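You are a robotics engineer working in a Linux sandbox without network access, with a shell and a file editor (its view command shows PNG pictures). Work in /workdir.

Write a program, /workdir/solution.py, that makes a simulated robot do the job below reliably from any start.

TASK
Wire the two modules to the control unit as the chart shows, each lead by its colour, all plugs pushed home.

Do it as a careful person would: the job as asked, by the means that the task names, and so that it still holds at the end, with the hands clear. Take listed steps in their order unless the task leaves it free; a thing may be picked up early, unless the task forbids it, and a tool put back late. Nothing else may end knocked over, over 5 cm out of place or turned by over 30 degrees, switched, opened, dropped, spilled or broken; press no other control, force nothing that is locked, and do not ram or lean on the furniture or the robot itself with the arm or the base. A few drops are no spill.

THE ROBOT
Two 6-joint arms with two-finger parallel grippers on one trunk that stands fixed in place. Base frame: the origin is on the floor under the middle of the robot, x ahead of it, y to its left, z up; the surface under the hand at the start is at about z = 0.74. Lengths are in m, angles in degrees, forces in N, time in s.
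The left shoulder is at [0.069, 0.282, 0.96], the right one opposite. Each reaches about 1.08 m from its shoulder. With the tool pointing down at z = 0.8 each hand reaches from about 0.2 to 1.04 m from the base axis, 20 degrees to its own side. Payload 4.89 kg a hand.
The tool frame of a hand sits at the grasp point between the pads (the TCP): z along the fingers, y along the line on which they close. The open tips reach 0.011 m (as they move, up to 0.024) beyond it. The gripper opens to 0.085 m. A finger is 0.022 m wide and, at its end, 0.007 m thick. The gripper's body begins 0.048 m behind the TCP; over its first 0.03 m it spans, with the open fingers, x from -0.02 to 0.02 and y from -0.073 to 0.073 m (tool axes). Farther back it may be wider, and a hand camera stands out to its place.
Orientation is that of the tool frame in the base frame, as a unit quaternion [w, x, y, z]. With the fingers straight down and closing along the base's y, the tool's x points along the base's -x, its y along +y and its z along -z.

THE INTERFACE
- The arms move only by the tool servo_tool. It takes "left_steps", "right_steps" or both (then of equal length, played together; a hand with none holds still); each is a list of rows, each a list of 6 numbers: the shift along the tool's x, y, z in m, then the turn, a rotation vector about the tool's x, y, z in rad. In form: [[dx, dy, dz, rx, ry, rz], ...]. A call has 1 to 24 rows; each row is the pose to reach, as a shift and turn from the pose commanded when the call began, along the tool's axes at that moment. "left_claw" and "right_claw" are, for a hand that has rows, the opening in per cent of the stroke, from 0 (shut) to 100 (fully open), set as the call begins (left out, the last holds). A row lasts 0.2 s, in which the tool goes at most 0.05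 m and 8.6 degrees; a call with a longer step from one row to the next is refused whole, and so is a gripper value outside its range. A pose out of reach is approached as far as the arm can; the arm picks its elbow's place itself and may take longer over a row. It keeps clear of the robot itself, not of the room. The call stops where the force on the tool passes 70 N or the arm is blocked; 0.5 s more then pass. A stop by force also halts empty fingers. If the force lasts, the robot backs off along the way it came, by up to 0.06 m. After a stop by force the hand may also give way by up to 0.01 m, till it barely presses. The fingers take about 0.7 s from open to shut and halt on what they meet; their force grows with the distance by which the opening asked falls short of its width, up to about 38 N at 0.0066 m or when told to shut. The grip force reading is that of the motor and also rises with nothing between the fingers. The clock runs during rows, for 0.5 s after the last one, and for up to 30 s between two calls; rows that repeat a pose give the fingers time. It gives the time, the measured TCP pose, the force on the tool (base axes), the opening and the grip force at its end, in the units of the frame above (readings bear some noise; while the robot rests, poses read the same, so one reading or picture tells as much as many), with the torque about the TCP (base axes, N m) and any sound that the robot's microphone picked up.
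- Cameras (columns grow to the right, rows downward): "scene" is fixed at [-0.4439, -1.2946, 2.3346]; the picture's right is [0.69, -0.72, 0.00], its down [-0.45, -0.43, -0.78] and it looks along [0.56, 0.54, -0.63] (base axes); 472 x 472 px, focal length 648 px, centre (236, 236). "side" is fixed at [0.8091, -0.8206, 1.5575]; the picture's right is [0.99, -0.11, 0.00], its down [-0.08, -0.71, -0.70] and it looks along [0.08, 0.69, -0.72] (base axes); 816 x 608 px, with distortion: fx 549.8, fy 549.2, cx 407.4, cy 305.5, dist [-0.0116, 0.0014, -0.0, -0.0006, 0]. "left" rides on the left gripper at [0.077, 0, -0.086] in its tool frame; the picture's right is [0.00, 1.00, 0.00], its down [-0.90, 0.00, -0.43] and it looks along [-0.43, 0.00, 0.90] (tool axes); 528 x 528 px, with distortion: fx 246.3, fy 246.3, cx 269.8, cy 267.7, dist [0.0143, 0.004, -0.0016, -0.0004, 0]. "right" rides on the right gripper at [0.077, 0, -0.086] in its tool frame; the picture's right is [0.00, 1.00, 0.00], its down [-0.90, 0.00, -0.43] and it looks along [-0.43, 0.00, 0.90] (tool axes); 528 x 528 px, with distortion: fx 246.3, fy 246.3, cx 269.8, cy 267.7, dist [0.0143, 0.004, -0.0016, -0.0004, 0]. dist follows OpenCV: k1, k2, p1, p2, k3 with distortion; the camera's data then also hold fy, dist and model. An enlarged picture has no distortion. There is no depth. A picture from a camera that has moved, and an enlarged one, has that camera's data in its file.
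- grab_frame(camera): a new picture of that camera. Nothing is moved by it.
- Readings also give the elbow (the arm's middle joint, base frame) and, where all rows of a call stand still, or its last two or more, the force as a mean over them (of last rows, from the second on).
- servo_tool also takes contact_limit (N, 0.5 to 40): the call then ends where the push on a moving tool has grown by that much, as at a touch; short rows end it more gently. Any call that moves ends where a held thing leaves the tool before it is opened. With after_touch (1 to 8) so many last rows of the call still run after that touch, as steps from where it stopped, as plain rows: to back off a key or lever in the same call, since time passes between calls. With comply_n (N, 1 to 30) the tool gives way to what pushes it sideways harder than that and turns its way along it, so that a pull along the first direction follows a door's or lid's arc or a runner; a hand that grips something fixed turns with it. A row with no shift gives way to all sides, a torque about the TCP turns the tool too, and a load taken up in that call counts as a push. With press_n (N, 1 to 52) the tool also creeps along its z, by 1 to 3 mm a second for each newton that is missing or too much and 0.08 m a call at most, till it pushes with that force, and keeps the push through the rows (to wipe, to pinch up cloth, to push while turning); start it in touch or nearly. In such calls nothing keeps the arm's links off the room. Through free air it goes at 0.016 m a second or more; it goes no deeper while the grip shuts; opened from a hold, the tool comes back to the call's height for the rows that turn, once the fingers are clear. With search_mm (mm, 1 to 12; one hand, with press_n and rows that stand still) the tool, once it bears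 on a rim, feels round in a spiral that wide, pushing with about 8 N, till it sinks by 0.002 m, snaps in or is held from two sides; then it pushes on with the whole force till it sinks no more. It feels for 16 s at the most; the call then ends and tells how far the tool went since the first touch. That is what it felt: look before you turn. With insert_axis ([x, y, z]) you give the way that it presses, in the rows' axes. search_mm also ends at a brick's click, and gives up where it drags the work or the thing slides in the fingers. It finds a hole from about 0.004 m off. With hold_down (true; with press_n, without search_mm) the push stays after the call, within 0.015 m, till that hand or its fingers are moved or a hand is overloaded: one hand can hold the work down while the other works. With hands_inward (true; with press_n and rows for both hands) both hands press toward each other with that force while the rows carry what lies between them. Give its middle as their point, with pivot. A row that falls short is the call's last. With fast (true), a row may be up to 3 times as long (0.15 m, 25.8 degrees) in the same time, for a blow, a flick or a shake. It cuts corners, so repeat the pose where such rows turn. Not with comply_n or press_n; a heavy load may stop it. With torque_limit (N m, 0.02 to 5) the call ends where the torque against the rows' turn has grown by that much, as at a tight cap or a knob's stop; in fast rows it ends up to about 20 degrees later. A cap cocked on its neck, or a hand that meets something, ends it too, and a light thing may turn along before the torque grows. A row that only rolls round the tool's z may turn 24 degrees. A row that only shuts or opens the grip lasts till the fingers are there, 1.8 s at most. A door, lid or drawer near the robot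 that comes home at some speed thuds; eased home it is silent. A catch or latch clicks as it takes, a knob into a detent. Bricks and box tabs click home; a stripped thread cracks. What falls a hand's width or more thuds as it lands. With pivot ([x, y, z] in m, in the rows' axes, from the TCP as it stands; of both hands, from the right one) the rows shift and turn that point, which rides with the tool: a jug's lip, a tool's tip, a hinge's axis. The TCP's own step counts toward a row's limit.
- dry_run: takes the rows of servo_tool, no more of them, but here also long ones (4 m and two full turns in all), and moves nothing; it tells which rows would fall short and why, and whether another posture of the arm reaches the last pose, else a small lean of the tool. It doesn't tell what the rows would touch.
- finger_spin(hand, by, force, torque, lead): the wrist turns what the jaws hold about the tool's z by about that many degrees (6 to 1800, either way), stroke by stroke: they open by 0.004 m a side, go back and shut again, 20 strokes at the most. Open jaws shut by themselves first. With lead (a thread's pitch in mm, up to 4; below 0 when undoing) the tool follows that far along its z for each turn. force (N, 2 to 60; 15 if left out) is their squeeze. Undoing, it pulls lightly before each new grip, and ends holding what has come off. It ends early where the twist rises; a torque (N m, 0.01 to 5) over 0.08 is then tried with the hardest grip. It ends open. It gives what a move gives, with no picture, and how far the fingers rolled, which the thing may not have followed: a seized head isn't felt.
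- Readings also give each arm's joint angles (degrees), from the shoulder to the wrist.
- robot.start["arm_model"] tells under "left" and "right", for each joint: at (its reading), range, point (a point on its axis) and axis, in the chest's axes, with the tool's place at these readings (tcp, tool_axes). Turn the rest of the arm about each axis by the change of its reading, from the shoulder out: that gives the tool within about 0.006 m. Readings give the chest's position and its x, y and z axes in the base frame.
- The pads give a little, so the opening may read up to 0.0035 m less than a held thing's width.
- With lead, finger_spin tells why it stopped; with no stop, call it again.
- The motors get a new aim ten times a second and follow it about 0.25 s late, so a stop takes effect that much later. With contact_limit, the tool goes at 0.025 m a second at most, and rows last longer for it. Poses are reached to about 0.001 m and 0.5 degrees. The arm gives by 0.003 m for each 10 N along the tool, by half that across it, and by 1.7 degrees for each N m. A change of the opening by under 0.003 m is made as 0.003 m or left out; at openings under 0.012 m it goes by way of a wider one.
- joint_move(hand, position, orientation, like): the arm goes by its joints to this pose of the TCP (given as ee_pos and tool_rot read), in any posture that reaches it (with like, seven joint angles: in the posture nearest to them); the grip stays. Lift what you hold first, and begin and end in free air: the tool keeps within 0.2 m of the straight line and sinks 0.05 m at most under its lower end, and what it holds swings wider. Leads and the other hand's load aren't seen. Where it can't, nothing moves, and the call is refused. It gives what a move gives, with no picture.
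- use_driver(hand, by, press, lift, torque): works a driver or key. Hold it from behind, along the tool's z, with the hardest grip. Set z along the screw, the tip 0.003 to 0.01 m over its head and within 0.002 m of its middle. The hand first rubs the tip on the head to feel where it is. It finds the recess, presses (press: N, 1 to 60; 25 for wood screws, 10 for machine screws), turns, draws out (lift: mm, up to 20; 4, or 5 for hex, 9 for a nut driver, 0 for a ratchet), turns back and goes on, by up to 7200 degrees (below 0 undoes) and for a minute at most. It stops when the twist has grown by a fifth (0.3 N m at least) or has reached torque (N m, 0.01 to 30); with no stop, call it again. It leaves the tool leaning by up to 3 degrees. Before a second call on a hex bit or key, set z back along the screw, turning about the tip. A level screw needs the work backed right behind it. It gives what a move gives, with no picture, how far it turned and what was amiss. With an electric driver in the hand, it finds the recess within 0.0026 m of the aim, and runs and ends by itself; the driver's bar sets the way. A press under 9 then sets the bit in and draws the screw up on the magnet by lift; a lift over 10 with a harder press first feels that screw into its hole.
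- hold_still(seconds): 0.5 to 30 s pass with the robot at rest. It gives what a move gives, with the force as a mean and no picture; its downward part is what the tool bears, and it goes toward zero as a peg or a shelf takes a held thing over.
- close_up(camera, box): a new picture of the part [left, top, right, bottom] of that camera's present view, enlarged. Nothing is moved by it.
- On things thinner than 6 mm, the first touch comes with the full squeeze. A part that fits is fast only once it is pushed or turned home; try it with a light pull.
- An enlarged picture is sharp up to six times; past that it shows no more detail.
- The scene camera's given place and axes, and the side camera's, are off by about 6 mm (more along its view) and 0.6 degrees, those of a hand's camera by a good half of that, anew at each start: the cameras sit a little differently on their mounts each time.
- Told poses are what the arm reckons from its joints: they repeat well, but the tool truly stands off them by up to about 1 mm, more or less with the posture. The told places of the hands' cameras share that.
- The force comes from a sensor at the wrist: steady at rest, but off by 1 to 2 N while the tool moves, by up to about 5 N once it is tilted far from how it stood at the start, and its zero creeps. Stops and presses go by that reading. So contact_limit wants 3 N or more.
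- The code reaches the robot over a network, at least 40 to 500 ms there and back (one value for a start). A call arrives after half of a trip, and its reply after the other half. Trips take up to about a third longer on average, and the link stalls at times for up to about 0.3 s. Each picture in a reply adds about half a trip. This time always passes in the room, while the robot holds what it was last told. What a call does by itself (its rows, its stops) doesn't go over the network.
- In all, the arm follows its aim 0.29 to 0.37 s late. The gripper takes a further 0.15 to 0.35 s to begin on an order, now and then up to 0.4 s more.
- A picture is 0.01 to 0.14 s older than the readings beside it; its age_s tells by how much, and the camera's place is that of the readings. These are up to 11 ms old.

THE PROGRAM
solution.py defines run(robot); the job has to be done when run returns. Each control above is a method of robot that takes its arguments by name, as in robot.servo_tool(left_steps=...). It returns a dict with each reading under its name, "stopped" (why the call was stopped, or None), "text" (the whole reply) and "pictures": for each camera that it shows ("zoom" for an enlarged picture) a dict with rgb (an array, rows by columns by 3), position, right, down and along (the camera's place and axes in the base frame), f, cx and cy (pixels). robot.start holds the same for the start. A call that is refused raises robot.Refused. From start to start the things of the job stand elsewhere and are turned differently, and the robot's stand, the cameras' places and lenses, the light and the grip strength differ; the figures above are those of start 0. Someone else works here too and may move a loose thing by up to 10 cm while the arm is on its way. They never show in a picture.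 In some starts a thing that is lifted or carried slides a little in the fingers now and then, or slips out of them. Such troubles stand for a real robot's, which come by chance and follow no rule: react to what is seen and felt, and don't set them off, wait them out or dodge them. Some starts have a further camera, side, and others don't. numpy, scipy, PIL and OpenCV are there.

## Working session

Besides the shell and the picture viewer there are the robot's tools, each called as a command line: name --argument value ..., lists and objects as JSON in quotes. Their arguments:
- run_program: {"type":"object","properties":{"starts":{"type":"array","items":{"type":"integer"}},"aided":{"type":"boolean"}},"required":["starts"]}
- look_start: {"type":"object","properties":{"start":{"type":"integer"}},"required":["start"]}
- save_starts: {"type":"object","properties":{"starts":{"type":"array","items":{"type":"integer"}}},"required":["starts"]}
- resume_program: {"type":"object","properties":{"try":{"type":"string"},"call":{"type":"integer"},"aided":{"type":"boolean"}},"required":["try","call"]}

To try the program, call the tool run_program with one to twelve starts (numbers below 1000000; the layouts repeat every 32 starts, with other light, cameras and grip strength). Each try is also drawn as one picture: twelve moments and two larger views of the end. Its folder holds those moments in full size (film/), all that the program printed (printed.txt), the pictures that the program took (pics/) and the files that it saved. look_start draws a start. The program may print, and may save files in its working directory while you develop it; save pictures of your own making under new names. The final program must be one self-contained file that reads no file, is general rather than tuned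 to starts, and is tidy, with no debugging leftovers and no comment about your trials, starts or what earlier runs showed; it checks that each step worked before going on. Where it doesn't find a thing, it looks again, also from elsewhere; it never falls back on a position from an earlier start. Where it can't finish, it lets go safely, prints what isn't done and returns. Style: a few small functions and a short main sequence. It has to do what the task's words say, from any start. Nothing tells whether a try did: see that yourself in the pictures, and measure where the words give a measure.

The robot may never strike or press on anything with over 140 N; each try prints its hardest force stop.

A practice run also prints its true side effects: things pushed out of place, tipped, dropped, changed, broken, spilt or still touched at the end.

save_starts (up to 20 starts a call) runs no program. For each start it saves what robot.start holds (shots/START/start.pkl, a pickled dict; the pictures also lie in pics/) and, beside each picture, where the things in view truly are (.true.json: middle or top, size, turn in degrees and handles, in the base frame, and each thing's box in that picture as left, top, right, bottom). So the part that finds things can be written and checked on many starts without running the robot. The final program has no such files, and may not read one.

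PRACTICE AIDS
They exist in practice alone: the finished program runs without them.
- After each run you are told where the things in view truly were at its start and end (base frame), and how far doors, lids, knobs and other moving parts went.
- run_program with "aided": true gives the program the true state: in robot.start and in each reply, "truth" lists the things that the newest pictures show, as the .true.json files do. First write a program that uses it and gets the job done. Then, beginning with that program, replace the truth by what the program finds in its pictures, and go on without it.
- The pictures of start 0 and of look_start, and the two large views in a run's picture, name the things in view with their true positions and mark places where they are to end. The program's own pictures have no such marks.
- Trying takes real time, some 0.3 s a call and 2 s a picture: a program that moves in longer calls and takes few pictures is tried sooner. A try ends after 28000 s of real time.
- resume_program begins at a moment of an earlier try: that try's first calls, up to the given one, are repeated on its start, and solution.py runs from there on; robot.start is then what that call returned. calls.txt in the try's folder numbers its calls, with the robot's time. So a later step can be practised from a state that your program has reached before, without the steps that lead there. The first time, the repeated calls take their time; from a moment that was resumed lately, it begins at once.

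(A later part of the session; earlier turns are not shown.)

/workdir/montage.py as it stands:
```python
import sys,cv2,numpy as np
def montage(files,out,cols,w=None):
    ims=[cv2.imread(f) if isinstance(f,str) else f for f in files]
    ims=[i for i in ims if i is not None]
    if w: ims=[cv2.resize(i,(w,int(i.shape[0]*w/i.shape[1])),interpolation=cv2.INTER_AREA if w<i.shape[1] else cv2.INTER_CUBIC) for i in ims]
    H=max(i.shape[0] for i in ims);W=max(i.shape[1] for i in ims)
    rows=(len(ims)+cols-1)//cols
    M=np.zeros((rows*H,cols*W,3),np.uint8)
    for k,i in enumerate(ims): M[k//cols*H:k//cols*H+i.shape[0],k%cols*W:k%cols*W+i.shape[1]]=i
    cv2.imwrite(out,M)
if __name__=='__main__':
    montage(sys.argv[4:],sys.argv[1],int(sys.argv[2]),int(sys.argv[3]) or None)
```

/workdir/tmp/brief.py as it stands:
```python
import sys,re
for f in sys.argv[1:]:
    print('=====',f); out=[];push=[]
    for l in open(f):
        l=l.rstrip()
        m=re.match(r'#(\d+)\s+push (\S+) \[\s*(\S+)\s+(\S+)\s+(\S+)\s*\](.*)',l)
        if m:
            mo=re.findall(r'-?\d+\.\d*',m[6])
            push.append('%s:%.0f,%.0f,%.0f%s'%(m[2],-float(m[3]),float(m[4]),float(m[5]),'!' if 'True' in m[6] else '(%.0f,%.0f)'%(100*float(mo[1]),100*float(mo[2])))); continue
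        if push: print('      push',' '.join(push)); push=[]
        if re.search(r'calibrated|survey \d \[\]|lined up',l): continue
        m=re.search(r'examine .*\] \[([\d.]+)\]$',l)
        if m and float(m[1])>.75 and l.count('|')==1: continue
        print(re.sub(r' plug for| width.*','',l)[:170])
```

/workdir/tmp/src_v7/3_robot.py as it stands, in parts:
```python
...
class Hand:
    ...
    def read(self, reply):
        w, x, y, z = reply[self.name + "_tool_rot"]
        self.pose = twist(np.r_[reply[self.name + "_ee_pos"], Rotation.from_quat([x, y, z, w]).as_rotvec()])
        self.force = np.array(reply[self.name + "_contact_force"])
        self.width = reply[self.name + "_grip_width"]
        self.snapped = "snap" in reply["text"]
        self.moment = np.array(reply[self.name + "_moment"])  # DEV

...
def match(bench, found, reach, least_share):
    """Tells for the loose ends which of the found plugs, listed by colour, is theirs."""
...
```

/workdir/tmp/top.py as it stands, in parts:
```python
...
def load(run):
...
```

run_program --starts '[63,95,127,159,191,223]' --aided true

```text
start 63: the program ran to its end; ended at 162 s after 97 calls; force stops 0; side effects: none; picture: runs/023_start63/film.png
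truly, at the start (base frame, m): red lead middle [1.004, 0.441, 0.744]; red plug middle [0.903, 0.441, 0.748], turned 110.0 degrees; red plug middle [0.926, 0.375, 0.748], turned 110.0 degrees; blue lead middle [0.82, 0.124, 0.743]; blue plug middle [0.824, 0.41, 0.748], turned -1.0 degrees; blue plug middle [0.814, -0.163, 0.748], turned 179.0 degrees; black lead middle [0.907, -0.361, 0.744]; black plug middle [0.806, -0.374, 0.748], turned 117.0 degrees; black plug middle [0.838, -0.436, 0.748], turned 118.0 degrees; blue lead middle [0.706, 0.065, 0.743]; blue plug middle [0.744, 0.349, 0.748], turned -7.0 degrees; blue plug middle [0.65, -0.216, 0.748], turned 165.0 degrees; orange lead middle [0.706, -0.059, 0.743]; orange plug middle [0.756, 0.222, 0.748], turned -10.0 degrees; orange plug middle [0.659, -0.339, 0.748], turned 170.0 degrees; first string module middle [0.949, 0.221, 0.786], turned -88.0 degrees
truly, at the end (base frame, m): red lead middle [1.004, 0.441, 0.744]; red plug middle [0.903, 0.441, 0.748], turned 110.0 degrees; red plug middle [0.926, 0.375, 0.748], turned 110.0 degrees; blue lead middle [0.82, 0.124, 0.743]; blue plug middle [0.824, 0.41, 0.748], turned -1.0 degrees; blue plug middle [0.814, -0.163, 0.748], turned 179.0 degrees; black lead middle [0.923, -0.642, 0.668]; black plug middle [0.861, -0.576, 0.75], turned -51.0 degrees; black plug middle [0.906, -0.629, 0.511], turned 146.0 degrees; blue lead middle [0.706, 0.065, 0.743]; blue plug middle [0.744, 0.349, 0.748], turned -7.0 degrees; blue plug middle [0.65, -0.216, 0.748], turned 165.0 degrees; orange lead middle [0.706, -0.059, 0.743]; orange plug middle [0.756, 0.222, 0.748], turned -10.0 degrees; orange plug middle [0.659, -0.339, 0.748], turned 170.0 degrees; first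 string module middle [0.949, 0.221, 0.786], turned -88.0 degrees
outer -90 0 0.0166
15:1.0 30:2.4 34:2.2 38:3.4 42:3.9 46:4.6 50:4.9 54:5.8 58:6.5 62:7.1 66:6.5 70:6.7 74:7.4 78:7.8 82:7.9 86:7.7 90:8.1 94:7.9
98:9.2 102:8.3 106:8.6 110:9.0 114:8.9 118:6.4 122:0.4 137:0.8 152:0.5 167:1.2 182:1.1 197:1.1 212:0.8 227:1.4 242:1.6 246:1.2 261:1.2 #97 real time 03:29:56 176 {servo_tool: 139, grab_frame: 12, close_up: 8}

start 95: the program ran to its end; ended at 176 s after 97 calls; force stops 0; side effects: none; picture: runs/023_start95/film.png
truly, at the start (base frame, m): red lead middle [1.004, 0.441, 0.744]; red plug middle [0.903, 0.441, 0.748], turned 110.0 degrees; red plug middle [0.926, 0.375, 0.748], turned 110.0 degrees; blue lead middle [0.82, 0.124, 0.743]; blue plug middle [0.824, 0.41, 0.748], turned -1.0 degrees; blue plug middle [0.814, -0.163, 0.748], turned 179.0 degrees; black lead middle [0.907, -0.361, 0.744]; black plug middle [0.806, -0.374, 0.748], turned 117.0 degrees; black plug middle [0.838, -0.436, 0.748], turned 118.0 degrees; blue lead middle [0.706, 0.065, 0.743]; blue plug middle [0.744, 0.349, 0.748], turned -7.0 degrees; blue plug middle [0.65, -0.216, 0.748], turned 165.0 degrees; orange lead middle [0.706, -0.059, 0.743]; orange plug middle [0.756, 0.222, 0.748], turned -10.0 degrees; orange plug middle [0.659, -0.339, 0.748], turned 170.0 degrees; first string module middle [0.949, 0.221, 0.786], turned -88.0 degrees
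truly, at the end (base frame, m): red lead middle [1.004, 0.441, 0.744]; red plug middle [0.903, 0.441, 0.748], turned 110.0 degrees; red plug middle [0.926, 0.375, 0.748], turned 110.0 degrees; blue lead middle [0.82, 0.124, 0.743]; blue plug middle [0.824, 0.41, 0.748], turned -1.0 degrees; blue plug middle [0.814, -0.163, 0.748], turned 179.0 degrees; black lead middle [0.729, -0.489, 0.744]; black plug middle [0.696, -0.509, 0.748], turned 138.0 degrees; black plug middle [0.616, -0.559, 0.748], turned 112.0 degrees; blue lead middle [0.706, 0.065, 0.743]; blue plug middle [0.744, 0.349, 0.748], turned -7.0 degrees; blue plug middle [0.65, -0.216, 0.748], turned 165.0 degrees; orange lead middle [0.706, -0.059, 0.743]; orange plug middle [0.756, 0.222, 0.748], turned -10.0 degrees; orange plug middle [0.659, -0.339, 0.748], turned 170.0 degrees; first string module middle [0.949, 0.221, 0.786], turned -88.0 degrees
outer -150 0 0.0167
15:1.0 30:2.7 34:3.1 38:3.8 42:4.5 46:5.4 50:5.6 54:6.2 58:6.2 62:6.5 66:6.7 70:7.9 74:7.5 78:8.0 82:8.6 86:8.2 90:9.1 94:8.9
98:9.2 102:9.7 106:8.6 110:10.8 114:8.1 118:8.9 122:6.9 126:0.7 141:0.5 156:0.6 171:0.4 186:0.7 201:0.6 216:0.3 231:0.7 246:0.7 261:0.5 #97 real time 03:30:15 170 {servo_tool: 133, grab_frame: 14, close_up: 8}

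start 127: the program ran to its end; ended at 142 s after 104 calls; force stops 0; side effects: none; picture: runs/023_start127/film.png
truly, at the start (base frame, m): red lead middle [1.004, 0.441, 0.744]; red plug middle [0.903, 0.441, 0.748], turned 110.0 degrees; red plug middle [0.926, 0.375, 0.748], turned 110.0 degrees; blue lead middle [0.82, 0.124, 0.743]; blue plug middle [0.824, 0.41, 0.748], turned -1.0 degrees; blue plug middle [0.814, -0.163, 0.748], turned 179.0 degrees; black lead middle [0.907, -0.361, 0.744]; black plug middle [0.806, -0.374, 0.748], turned 117.0 degrees; black plug middle [0.838, -0.436, 0.748], turned 118.0 degrees; blue lead middle [0.706, 0.065, 0.743]; blue plug middle [0.744, 0.349, 0.748], turned -7.0 degrees; blue plug middle [0.65, -0.216, 0.748], turned 165.0 degrees; orange lead middle [0.706, -0.059, 0.743]; orange plug middle [0.756, 0.222, 0.748], turned -10.0 degrees; orange plug middle [0.659, -0.339, 0.748], turned 170.0 degrees; second string module middle [0.955, -0.228, 0.787], turned -93.0 degrees
truly, at the end (base frame, m): red lead middle [1.004, 0.441, 0.744]; red plug middle [0.903, 0.441, 0.748], turned 110.0 degrees; red plug middle [0.926, 0.375, 0.748], turned 110.0 degrees; blue lead middle [0.82, 0.124, 0.743]; blue plug middle [0.824, 0.41, 0.748], turned -1.0 degrees; blue plug middle [0.814, -0.163, 0.748], turned 179.0 degrees; black lead middle [0.904, -0.587, 0.744]; black plug middle [0.808, -0.611, 0.748], turned 121.0 degrees; black plug middle [0.825, -0.639, 0.748], turned 105.0 degrees; blue lead middle [0.706, 0.065, 0.743]; blue plug middle [0.744, 0.349, 0.748], turned -7.0 degrees; blue plug middle [0.65, -0.216, 0.748], turned 165.0 degrees; orange lead middle [0.706, -0.059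, 0.743]; orange plug middle [0.756, 0.222, 0.748], turned -10.0 degrees; orange plug middle [0.659, -0.339, 0.748], turned 170.0 degrees; second string module middle [0.955, -0.229, 0.786], turned -93.0 degrees
inner -90 0 0.0167
15:11.8 19:11.8 23:11.6 27:11.3 31:11.4 35:11.1 39:11.3 43:10.9 47:12.0 51:10.9 55:10.7 59:1.7 63:2.5 67:1.8 71:2.0 75:2.1 79:2.6 83:2.4
87:1.9 91:2.7 95:2.1 99:2.3 103:2.4 107:2.0 111:2.5 115:2.2 119:2.0 123:2.0 127:1.8 131:2.3 135:2.2 139:2.0 143:1.9 147:2.5 151:1.9 155:2.1
159:2.0 163:2.2 167:2.2 171:2.4 175:3.0 179:2.5 183:2.0 187:2.5 191:2.1 195:2.1 199:2.3 203:2.2 207:2.5 211:4.0 215:2.3 219:2.6 223:2.6 227:2.0
231:2.2 235:3.4 239:2.7 243:4.1 247:2.6 251:3.8 #104 real time 03:30:16 162 {servo_tool: 141, grab_frame: 7, close_up: 7}

start 159: the program ran to its end; ended at 142 s after 101 calls; force stops 0; side effects: none; picture: runs/023_start159/film.png
truly, at the start (base frame, m): red lead middle [1.004, 0.441, 0.744]; red plug middle [0.903, 0.441, 0.748], turned 110.0 degrees; red plug middle [0.926, 0.375, 0.748], turned 110.0 degrees; blue lead middle [0.82, 0.124, 0.743]; blue plug middle [0.824, 0.41, 0.748], turned -1.0 degrees; blue plug middle [0.814, -0.163, 0.748], turned 179.0 degrees; black lead middle [0.907, -0.361, 0.744]; black plug middle [0.806, -0.374, 0.748], turned 117.0 degrees; black plug middle [0.838, -0.436, 0.748], turned 118.0 degrees; blue lead middle [0.706, 0.065, 0.743]; blue plug middle [0.744, 0.349, 0.748], turned -7.0 degrees; blue plug middle [0.65, -0.216, 0.748], turned 165.0 degrees; orange lead middle [0.706, -0.059, 0.743]; orange plug middle [0.756, 0.222, 0.748], turned -10.0 degrees; orange plug middle [0.659, -0.339, 0.748], turned 170.0 degrees; first string module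 middle [0.949, 0.221, 0.786], turned -88.0 degrees
truly, at the end (base frame, m): red lead middle [1.004, 0.441, 0.744]; red plug middle [0.903, 0.441, 0.748], turned 110.0 degrees; red plug middle [0.926, 0.375, 0.748], turned 110.0 degrees; blue lead middle [0.82, 0.124, 0.743]; blue plug middle [0.824, 0.41, 0.748], turned -1.0 degrees; blue plug middle [0.814, -0.163, 0.748], turned 179.0 degrees; black lead middle [0.749, -0.371, 0.744]; black plug middle [0.721, -0.386, 0.748], turned 128.0 degrees; black plug middle [0.625, -0.432, 0.748], turned 110.0 degrees; blue lead middle [0.706, 0.065, 0.743]; blue plug middle [0.744, 0.349, 0.748], turned -7.0 degrees; blue plug middle [0.65, -0.216, 0.748], turned 165.0 degrees; orange lead middle [0.706, -0.059, 0.743]; orange plug middle [0.756, 0.222, 0.748], turned -10.0 degrees; orange plug middle [0.659, -0.339, 0.748], turned 170.0 degrees; first string module middle [0.949, 0.221, 0.786], turned -88.0 degrees
outer -180 0 0.0168
15:1.2 30:2.4 34:2.4 38:2.6 42:3.4 46:3.5 50:4.8 54:4.6 58:4.8 62:5.8 66:6.4 70:6.3 74:6.5 78:6.7 82:6.9 86:6.7 90:8.0 94:7.5
98:7.2 102:8.8 106:9.1 110:8.9 114:9.2 118:10.8 122:9.0 126:10.8 130:12.2 134:9.3 138:12.6 142:11.6 146:10.0 150:10.8 154:8.9 158:9.5 162:1.3 177:0.9
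192:0.9 207:0.6 222:0.9 #101 real time 03:29:56 154 {servo_tool: 121, grab_frame: 10, close_up: 8}

start 191: the program ran to its end; ended at 170 s after 113 calls; force stops 0; side effects: none; picture: runs/023_start191/film.png
truly, at the start (base frame, m): red lead middle [1.004, 0.441, 0.744]; red plug middle [0.903, 0.441, 0.748], turned 110.0 degrees; red plug middle [0.926, 0.375, 0.748], turned 110.0 degrees; blue lead middle [0.82, 0.124, 0.743]; blue plug middle [0.824, 0.41, 0.748], turned -1.0 degrees; blue plug middle [0.814, -0.163, 0.748], turned 179.0 degrees; black lead middle [0.907, -0.361, 0.744]; black plug middle [0.806, -0.374, 0.748], turned 117.0 degrees; black plug middle [0.838, -0.436, 0.748], turned 118.0 degrees; blue lead middle [0.706, 0.065, 0.743]; blue plug middle [0.744, 0.349, 0.748], turned -7.0 degrees; blue plug middle [0.65, -0.216, 0.748], turned 165.0 degrees; orange lead middle [0.706, -0.059, 0.743]; orange plug middle [0.756, 0.222, 0.748], turned -10.0 degrees; orange plug middle [0.659, -0.339, 0.748], turned 170.0 degrees
truly, at the end (base frame, m): red lead middle [1.004, 0.441, 0.744]; red plug middle [0.903, 0.441, 0.748], turned 110.0 degrees; red plug middle [0.926, 0.375, 0.748], turned 110.0 degrees; blue lead middle [0.82, 0.124, 0.743]; blue plug middle [0.824, 0.41, 0.748], turned -1.0 degrees; blue plug middle [0.814, -0.163, 0.748], turned 179.0 degrees; black lead middle [0.748, -0.422, 0.744]; black plug middle [0.629, -0.48, 0.748], turned 132.0 degrees; black plug middle [0.815, -0.527, 0.748], turned -169.0 degrees; blue lead middle [0.706, 0.065, 0.743]; blue plug middle [0.744, 0.349, 0.748], turned -7.0 degrees; blue plug middle [0.65, -0.216, 0.748], turned 165.0 degrees; orange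 lead middle [0.706, -0.059, 0.743]; orange plug middle [0.756, 0.222, 0.748], turned -10.0 degrees; orange plug middle [0.659, -0.339, 0.748], turned 170.0 degrees; first string module middle [0.949, 0.221, 0.786], turned -88.0 degrees
inner -150 0 0.0169
15:11.9 19:12.6 23:12.7 27:12.1 31:12.1 35:12.2 39:11.2 43:9.7 47:9.7 51:8.8 55:3.3 59:3.9 63:3.5 67:3.8 71:3.7 75:2.7 79:4.2 83:3.5
87:2.9 91:3.6 95:3.5 99:3.3 103:3.5 107:4.1 111:3.2 115:3.3 119:4.0 123:3.9 127:3.8 131:3.8 135:3.7 139:3.7 143:3.6 147:4.3 151:4.0 155:2.7
159:3.3 163:3.0 167:3.4 171:3.7 175:3.7 179:3.8 183:3.7 187:3.4 191:3.5 195:4.3 199:3.7 203:3.9 207:3.2 211:2.9 215:3.7 #113 real time 03:29:56 176 {servo_tool: 139, grab_frame: 12, close_up: 8}

start 223: the program ran to its end; ended at 135 s after 94 calls; force stops 0; side effects: none; picture: runs/023_start223/film.png
truly, at the start (base frame, m): red lead middle [1.004, 0.441, 0.744]; red plug middle [0.903, 0.441, 0.748], turned 110.0 degrees; red plug middle [0.926, 0.375, 0.748], turned 110.0 degrees; blue lead middle [0.82, 0.124, 0.743]; blue plug middle [0.824, 0.41, 0.748], turned -1.0 degrees; blue plug middle [0.814, -0.163, 0.748], turned 179.0 degrees; black lead middle [0.907, -0.361, 0.744]; black plug middle [0.806, -0.374, 0.748], turned 117.0 degrees; black plug middle [0.838, -0.436, 0.748], turned 118.0 degrees; blue lead middle [0.706, 0.065, 0.743]; blue plug middle [0.744, 0.349, 0.748], turned -7.0 degrees; blue plug middle [0.65, -0.216, 0.748], turned 165.0 degrees; orange lead middle [0.706, -0.059, 0.743]; orange plug middle [0.756, 0.222, 0.748], turned -10.0 degrees; orange plug middle [0.659, -0.339, 0.748], turned 170.0 degrees; second string module middle [0.955, -0.228, 0.787], turned -93.0 degrees
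truly, at the end (base frame, m): red lead middle [1.004, 0.441, 0.744]; red plug middle [0.903, 0.441, 0.748], turned 110.0 degrees; red plug middle [0.926, 0.375, 0.748], turned 110.0 degrees; blue lead middle [0.82, 0.124, 0.743]; blue plug middle [0.824, 0.41, 0.748], turned -1.0 degrees; blue plug middle [0.814, -0.163, 0.748], turned 179.0 degrees; black lead middle [0.807, -0.571, 0.744]; black plug middle [0.769, -0.598, 0.748], turned 145.0 degrees; black plug middle [0.702, -0.64, 0.748], turned 107.0 degrees; blue lead middle [0.706, 0.065, 0.743]; blue plug middle [0.744, 0.349, 0.748], turned -7.0 degrees; blue plug middle [0.65, -0.216, 0.748], turned 165.0 degrees; orange lead middle [0.706, -0.059, 0.743]; orange plug middle [0.756, 0.222, 0.748], turned -10.0 degrees; orange plug middle [0.659, -0.339, 0.748], turned 170.0 degrees; first string module middle [0.949, 0.221, 0.786], turned -88.0 degrees
outer -120 0.4 0.0168
15:1.3 30:2.6 34:2.6 38:3.6 42:4.3 46:5.2 50:5.6 54:6.3 58:6.1 62:6.7 66:7.4 70:7.1 74:7.7 78:7.3 82:8.3 86:7.5 90:9.0 94:7.6
98:6.9 102:8.0 106:7.4 110:8.7 114:6.3 118:0.6 133:0.4 148:0.9 163:0.5 178:0.5 193:0.5 208:0.4 223:0.7 238:0.4 253:0.5 #94 real time 03:29:56 149 {servo_tool: 117, grab_frame: 10, close_up: 7}
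```

```bash
cd /workdir && cat > tmp/black.py <<'E'
# whole right-hand pictures of runs in a range of picture numbers
import sys,glob,cv2;sys.path.insert(0,'/workdir')
from montage import montage
ims=[]
for a in sys.argv[1:]:
    run,lo,hi=a.split(':'); 
    fs=sorted([f for f in glob.glob('runs/'+run+'/pics/*right.png') if int(lo)<=int(f.split('/')[-1].split('_')[0])<=int(hi)])[:6]
    for f in fs:
        im=cv2.resize(cv2.imread(f)[20:380,84:444],(300,300),interpolation=cv2.INTER_AREA); cv2.putText(im,run[4:]+' '+f.split('/')[-1][:3],(5,16),0,0.55,(0,255,255),2); ims.append(im)
    ims+=[0*ims[-1]]*(-len(ims)%6)
montage(ims,'/workdir/tmp/m.png',6,300)
E
for s in 116 29 30; do echo $s; ls runs/020_start$s/pics | grep -E '(right|left).png' | tr '\n' ' ' | sed 's/.png//g; s/_right/R/g; s/_left/L/g'; echo; done
```

```text
116
000L 000R 003L 017R 031L 034R 036R 054R 056L 058R 078R 082L 083L 100L 102R 104R 119R 122L 124L 126L 144L 173L 197R 200R 215R 244R 263R 280R 309R 335L 360R 363L 366L 368R 370L 378R 426R 430L 432L 440R 484R 
29
000L 000R 003L 017R 031L 034R 038R 056R 059L 062R 078L 080R 083R 097L 101R 103L 106L 123L 151L 178R 180R 197R 225R 240R 255R 297L 323R 327L 329L 331R 333L 341R 391R 393L 395L 403R 443R 
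30
000L 000R 003L 017R 030R 032L 035L 055L 059R 061R 079R 082L 084L 086L 103L 134L 136L 147L 149L 178R 180R 198R 226R 231R 241R 258R 273R 291R 317L 345L 348R 349R 351L 353L 360R 410L 412R 413L 420R 467R 
```

```bash
cd /workdir && python3 tmp/black.py 020_start116:197:310 020_start29:178:296 020_start30:178:295
```

```text
(no output)
```

View /workdir/tmp/m.png

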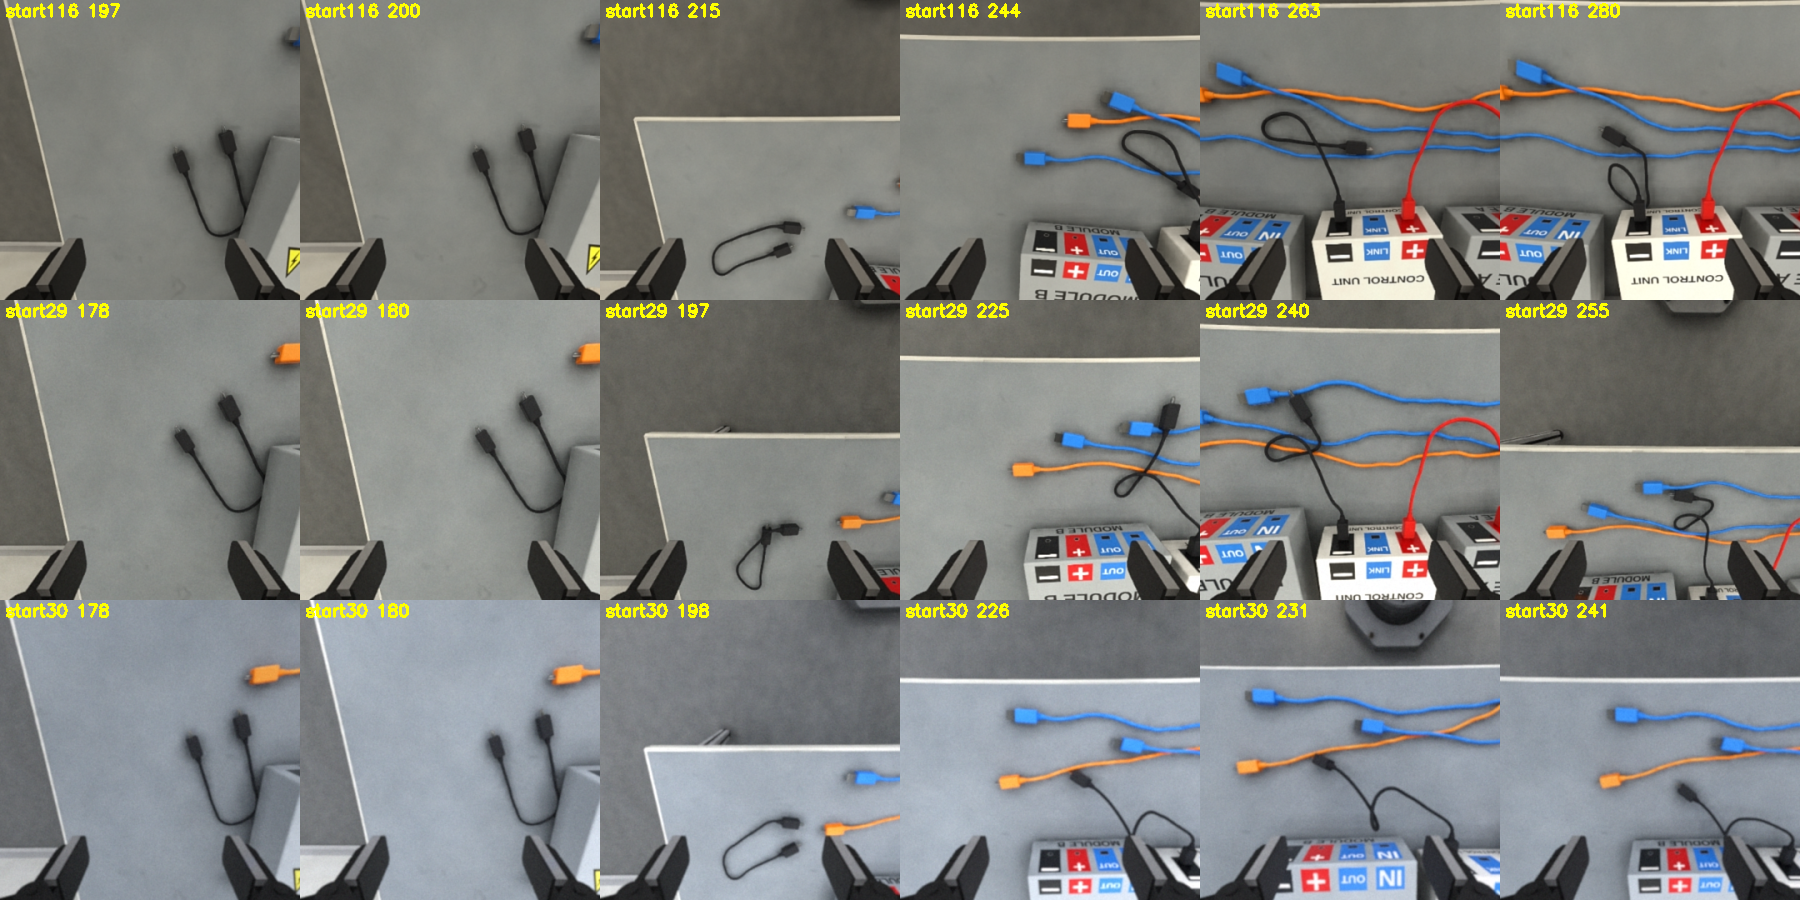

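```bash
cd /workdir && cat > tmp/short.py <<'E'
# the whole pictures taken while a short lead is wired (dev runs): colour run...
import sys,glob,cv2,re,os;sys.path.insert(0,'/workdir')
from montage import montage
colour=sys.argv[1]; ims=[]
for run in sys.argv[2:]:
    lines=open(run+'/log.txt').read().split('\n'); on=False; row=[]
    for l in lines:
        if ' == ' in l: on=colour in l and 'move_out' not in l
        if 'orange plug for A' in l and '== connect' in l: break
        m=re.match(r'#(\d+) survey',l)
        if on and m and os.path.exists('%s/calls/%03d.jpg'%(run,int(m[1]))): row.append(int(m[1]))
    for k in row[1:4]:
        im=cv2.resize(cv2.imread('%s/calls/%03d.jpg'%(run,k))[0:400,64:464],(200,200),interpolation=cv2.INTER_AREA); cv2.putText(im,run.split('start')[1]+' #%d'%k,(5,16),0,0.5,(0,255,255),1); ims.append(im)
    ims+=[0*ims[-1]]*(-len(ims)%3)
montage(ims,'/workdir/tmp/m.png',9,200)
E
ls -d runs/01[789]_* | tr '\n' ' '; python3 tmp/short.py black $(ls -d runs/01[789]_* | head -27)
```

```text
runs/017_start18 runs/017_start19 runs/017_start20 runs/017_start22 runs/017_start24 runs/017_start50 runs/017_start52 runs/017_start76 runs/018_start100 runs/018_start101 runs/018_start102 runs/018_start103 runs/018_start104 runs/018_start105 runs/018_start19 runs/018_start76 runs/018_start96 runs/018_start97 runs/018_start98 runs/018_start99 runs/019_start106 runs/019_start107 runs/019_start108 runs/019_start109 runs/019_start110 runs/019_start111 runs/019_start112 runs/019_start113 runs/019_start117 runs/019_start119 runs/019_start121 runs/019_start122 
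```

View /workdir/tmp/m.png

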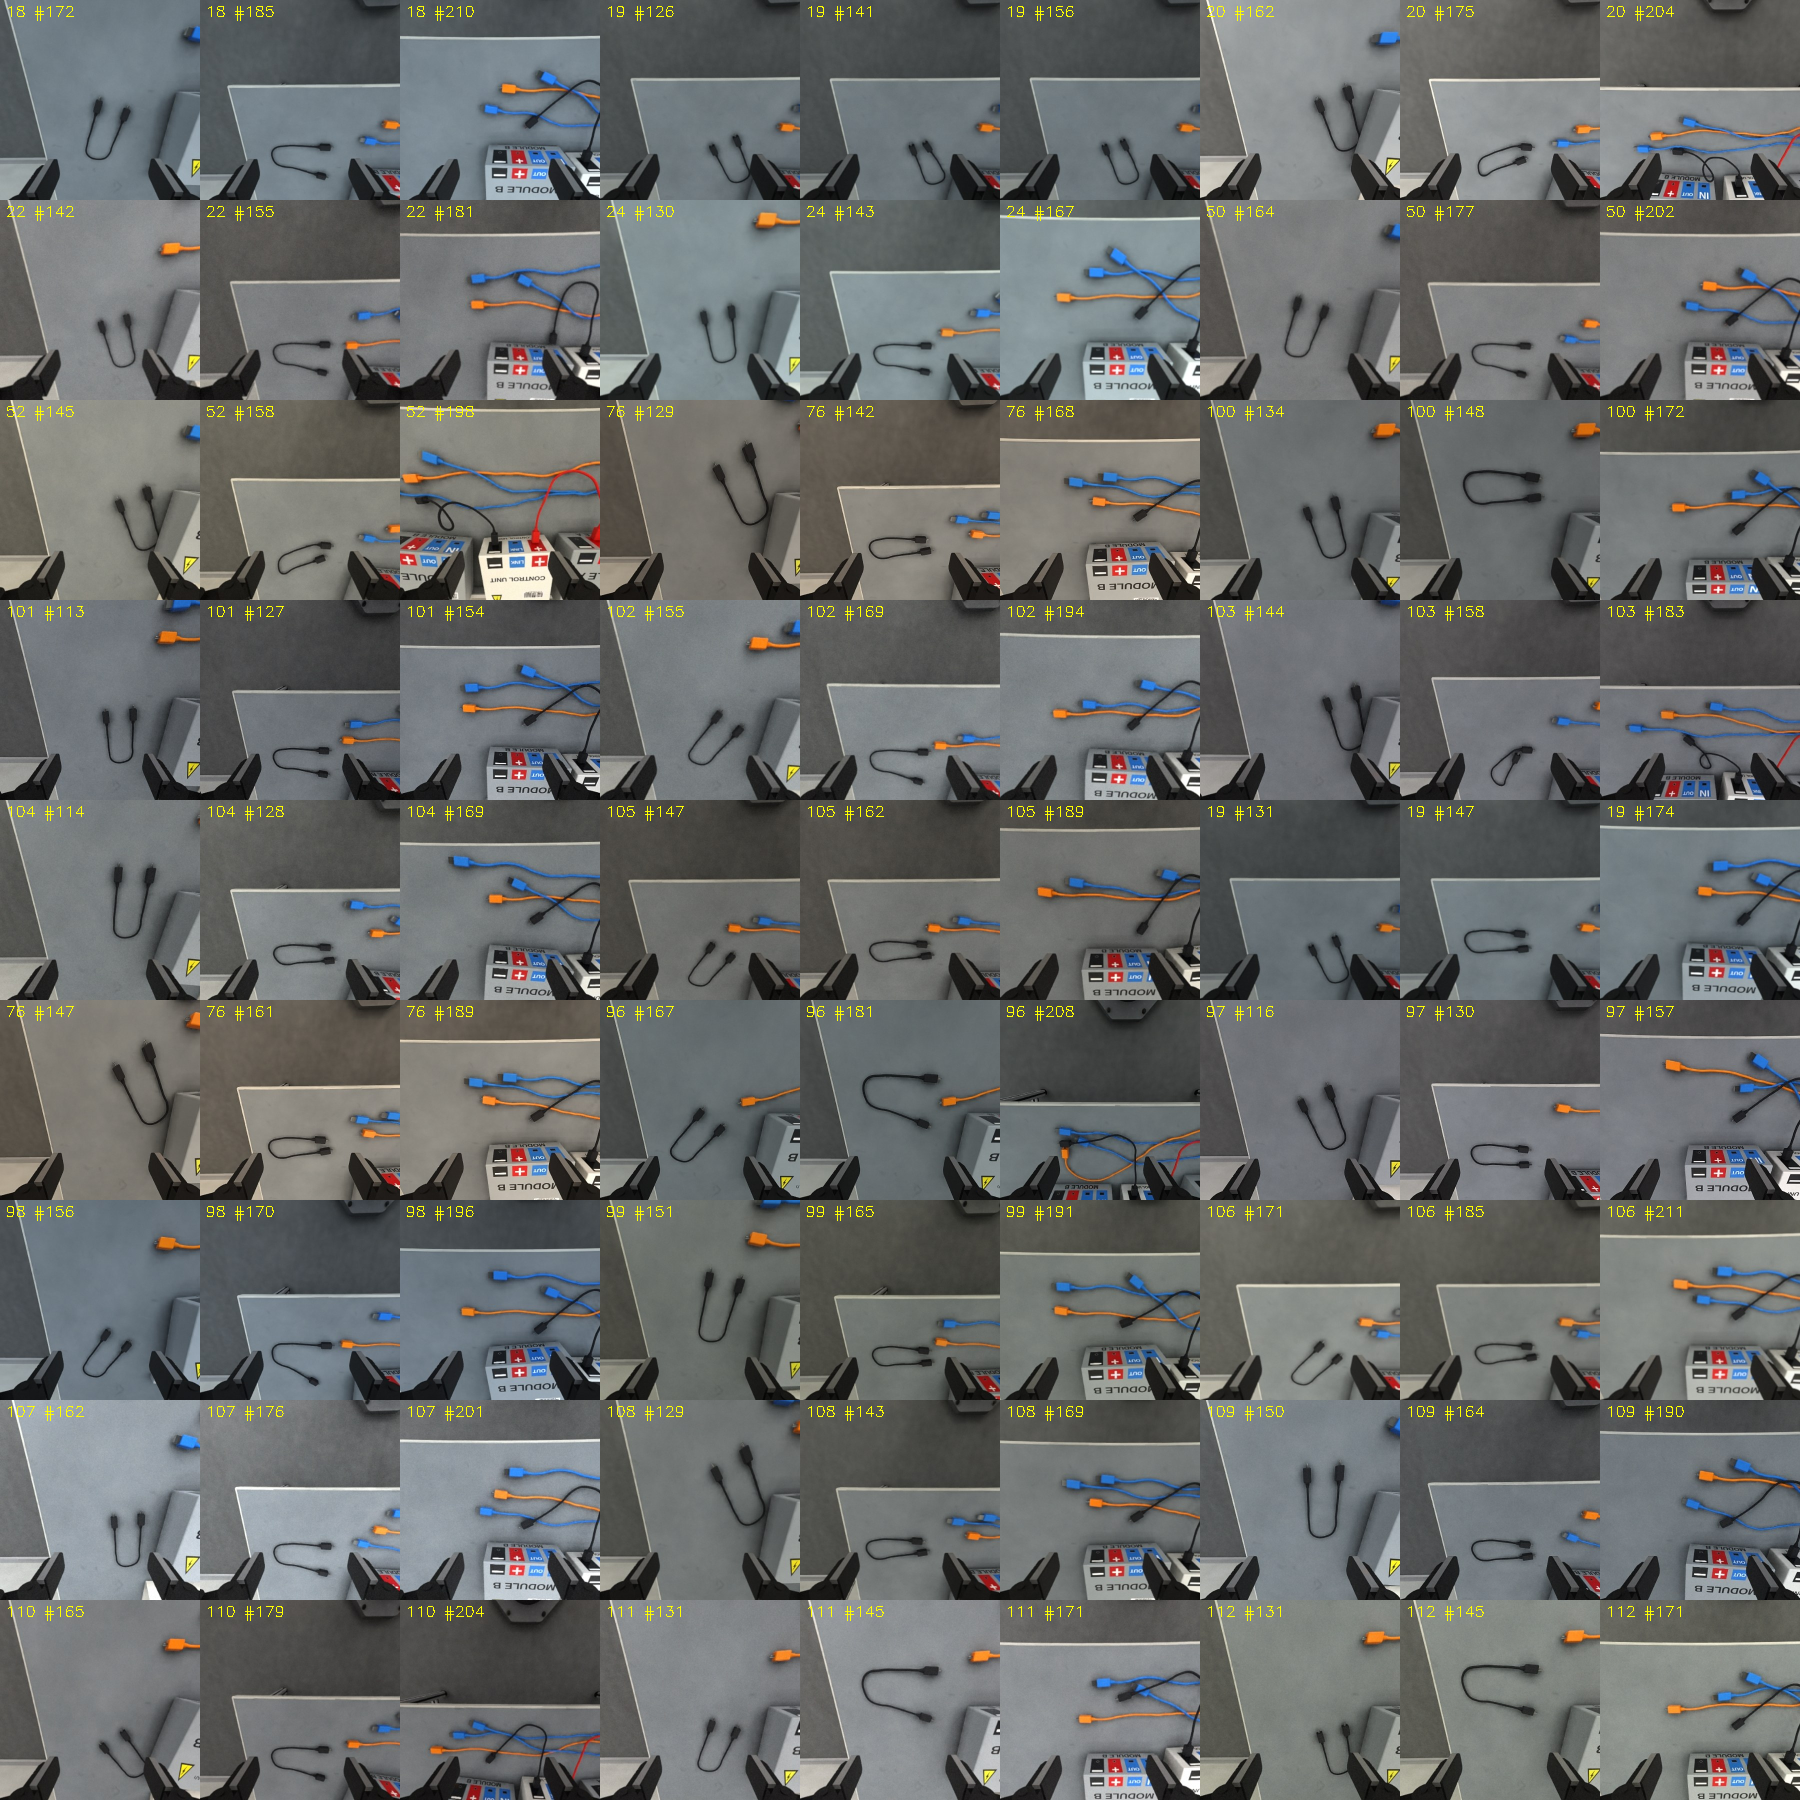

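```bash
cd /workdir && for r in 017_start20 017_start52 018_start103; do python3 tmp/brief.py runs/$r/log.txt | awk '/=====/{print} /choose_outer_plug black/{on=1} /connect orange A/{on=0} on{print}' | grep -v -E 'box |is_home' | cut -c1-175; done
```

```text
===== runs/017_start20/log.txt
#158 == choose_outer_plug black unit - 0
#160 == connect black unit - 0
#162 make_ready black unit - [888.5 -436.7 748.0|-156 0 0] turn 204
#168   gripped right 0.0168 off [0.1 0.1 0.5|0 0 -0] [ 0.4 -0.3  0.1] yaw 180 tilt 15 tips 0.9
#168   lay black unit - [773.0 -415.4 748.0|80 0 0] cost 0.0
#181   gripped right 0.0172 off [-0.0 0.8 0.6|-0 0 -0] [ 1.4 -0.6  0.8] yaw 0 tilt 15 tips 1.0
#187   hold [-0.1 0.8 0.9|0 0 0] 0.78 true <-0.6 0.8 -0.1 tilt 89>
      push 5.9:6,-2,4(9,-4) 4.5:13,-2,4(4,-1) 3.6:18,-3,3(3,-0) -0.5:14,-1,3!
#199 == connect black B - 0
#212   gripped right 0.016 off [-0.0 -0.6 -0.4|0 -0 0] [-0.5 -0.4  1.3] yaw 0 tilt 15 tips 1.8
#217   hold [2.8 0.8 4.5|-0 -0 -0] 0.47 [-5.5 -0.4 11.0|-0 9 -0] 0.72 true <-2.8 -1.1 7.2 tilt 85>
#219   hold [-0.1 0.0 -0.3|-0 0 -0] 0.72 true <3.3 -0.2 -3.3 tilt 94>
      push 9.5:17,1,4(-5,-2)
#225   hold [-0.5 0.3 0.3|-0 -0 -0] 0.72 true <4.0 0.2 -2.4 tilt 95>
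      push 12.8:29,2,5(-5,-5)
the right arm fell short of its goal
#233    STOP right stopped in row 2 (right hand): the force on the tool changed [ 0.5 -0.1 -0.7]
#236 == connect black B - 1
#239 make_ready black B - [806.9 -233.8 748.0|-70 0 0] turn 70
#245   gripped right 0.03 off [-0.1 0.1 -0.4|0 0 -0] [0.8 0.  0. ] yaw 90 tilt 15 tips 10.5
#245   lay black B - [782.0 -223.8 748.0|-45 0 0] cost 0.014
#258   gripped right 0.016 off [-0.2 0.3 -0.0|-0 0 -0] [-0.5  0.   0.1] yaw 0 tilt 15 tips 7.1
#263   hold [-0.2 0.3 1.4|-0 -0 0] 0.69 [0.0 0.3 1.2|-0 -1 0] 0.75 true <-1.0 -0.2 0.6 tilt 90>
      push 6.2:8,1,2(4,0) 4.7:12,1,1(3,-3) 4.0:19,1,3(2,-5) 2.8:24,2,4(8,-4) -0.9:22,2,3!
===== runs/017_start52/log.txt
#142 == choose_outer_plug black unit - 0
#144 == connect black unit - 0
#145 make_ready black unit - [889.3 -437.2 748.0|-156 0 0] turn 204
#151   gripped right 0.0168 off [-0.2 -0.2 0.2|-0 -0 0] [-0.2  1.1 -0.5] yaw 180 tilt 15 tips 1.3
#151   lay black unit - [773.6 -415.4 748.0|80 0 0] cost 0.0
#164   gripped right 0.0168 off [-0.0 0.2 0.5|0 0 -0] [ 0.   1.3 -0.1] yaw 0 tilt 15 tips 1.0
#170   hold [1.3 -0.8 -0.5|0 0 0] 0.72 true <-1.1 -0.0 0.6 tilt 88>
      push 5.9:6,0,2(-6,2) 4.2:11,1,3(-3,0) 3.3:16,-2,3(-9,3) 1.3:19,-2,2(-3,0) -3.5:15,-2,2(-4,-1) -7.1:12,-2,0(-1,1)
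#185   gripped right 0.0173 off [0.3 0.6 0.4|0 0 -0] [-0.8  3.1 -1. ] yaw 0 tilt 15 tips 35.7
      push 1.2:5,-1,1(-1,3) 0.9:13,-3,2!
#191 == connect black B - 0
#200   examine black B - [766.6 -221.8 748.6|-80 1 1] [0.61] [767.2 -227.6 744.3|-80 23 0] 0.8 <-9.2 0.8 7.8 tilt 59>
#202   examine black B - [767.0 -223.8 747.1|-79 1 -1] [0.59] [767.5 -225.5 746.0|-80 19 1] 0.83 <-6.1 0.3 7.4 tilt 59>
#204   gripped right 0.0161 off [0.5 -0.8 0.1|-0 0 0] [0.1 0.7 0.5] yaw 0 tilt 15 tips 6.9
#209   hold [-5.7 -1.5 0.4|-1 0 -0] 0.36 [-10.7 -2.0 -0.2|0 -8 -0] 0.81 true <-11.3 -1.2 -0.5 tilt 99>
#211   hold [-0.1 -0.2 0.2|0 -0 -0] 0.86 true <-0.4 0.6 -0.0 tilt 91>
      push 6.6:8,-1,2(5,0) 4.8:12,-0,3(3,-2) 3.9:16,-0,4(9,1) 3.9:23,-0,3(19,13) 1.7:28,-2,5(13,29) -1.0:30,-5,5(6,43) -4.1:28,-7,2(13,39)
#228   gripped right 0.0161 off [0.4 0.6 0.2|-0 -0 0] [-1.4  3.8 -0.5] yaw 0 tilt 15 tips 35.8
      push 2.8:6,-0,1(-4,-1) 2.3:14,-0,2(0,-2) -2.0:11,-2,0!
===== runs/018_start103/log.txt
#140 == choose_outer_plug black unit - 0
#142 == connect black unit - 0
#144 make_ready black unit - [888.4 -422.3 748.0|-158 0 0] turn 202
#150   gripped right 0.0172 off [-0.0 0.2 0.9|0 -0 -0] [-0.3  0.2 -0.1] yaw 180 tilt 15 tips 0.6
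#150   lay black unit - [790.3 -418.8 748.0|80 0 0] cost 0.0
#160   examine black unit - [789.1 -414.1 748.3|85 1 -4] [0.71]
#162   examine black unit - [789.3 -414.0 749.0|85 1 -7] [0.62]
#164   gripped right 0.0172 off [0.3 -0.6 0.2|-0 0 -0] [-0.1  0.1  0.5] yaw 0 tilt 15 tips 1.3
#170   hold [1.2 0.5 0.2|0 0 0] 0.67 [-0.5 0.3 1.7|-0 3 0] 0.78 true <-1.8 -0.7 1.9 tilt 87>
      push 6.2:7,-1,1(0,-5) 4.9:13,-1,1(-0,-2) 3.9:17,-2,3(6,-3) -0.5:14,-0,2!
#180 == connect black B - 0
#183 make_ready black B - [738.9 -192.1 748.0|-136 0 0] turn 136
#189   gripped right 0.0172 off [0.2 -0.4 0.2|0 -0 -0] [-0.1 -0.3  0.4] yaw 0 tilt 15 tips 6.7
#189   lay black B - [748.9 -202.1 748.0|-45 0 0] cost 0.014
#203   gripped right 0.0168 off [-0.2 0.9 0.4|0 -0 0] [-0.2 -0.2  0.8] yaw 0 tilt 15 tips 1.1
#208   hold [-0.3 1.6 0.5|-0 0 0] 0.69 true <-0.7 0.6 -0.3 tilt 90>
      push 6.8:9,-2,3(0,-1) 5.3:14,-2,2(1,1) 4.3:21,-2,3(3,-4) 0.5:17,-1,2!
```

```bash
cd /workdir && python3 - <<'E'
import glob,cv2,numpy as np,json
from montage import montage
ims=[]
for s in (63,95,127,159,191,223):
    fs=sorted(glob.glob(f'runs/023_start{s}/pics/*scene.png'))[:6]
    row=[]
    for f in fs:
        j=json.load(open(f[:-3]+'json')); im=cv2.imread(f)
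        # rectify onto the bench
        xs=np.linspace(0.58,1.02,260); ys=np.linspace(-0.68,-0.24,260)
        P=np.stack(np.meshgrid(xs,ys,[0.745],indexing='ij'),-1)[:,:,0]-j['position']
        u=P@j['right']/(P@j['along'])*j['f']+j['cx']; v=P@j['down']/(P@j['along'])*j['f']+j['cy']
        o=cv2.remap(im,u.astype('f4'),v.astype('f4'),cv2.INTER_CUBIC); cv2.putText(o,f'{s} '+f.split('/')[-1][:3],(5,16),0,0.5,(0,255,255),1); row.append(o)
    row+=[0*row[-1]]*(6-len(row))
    f=sorted(glob.glob(f'runs/023_start{s}/pics/*right.png'))[-1]
    row.append(cv2.resize(cv2.imread(f),(260,260)))
    ims+=row
montage(ims,'tmp/m.png',7,260)
E
```

```text
(no output)
```

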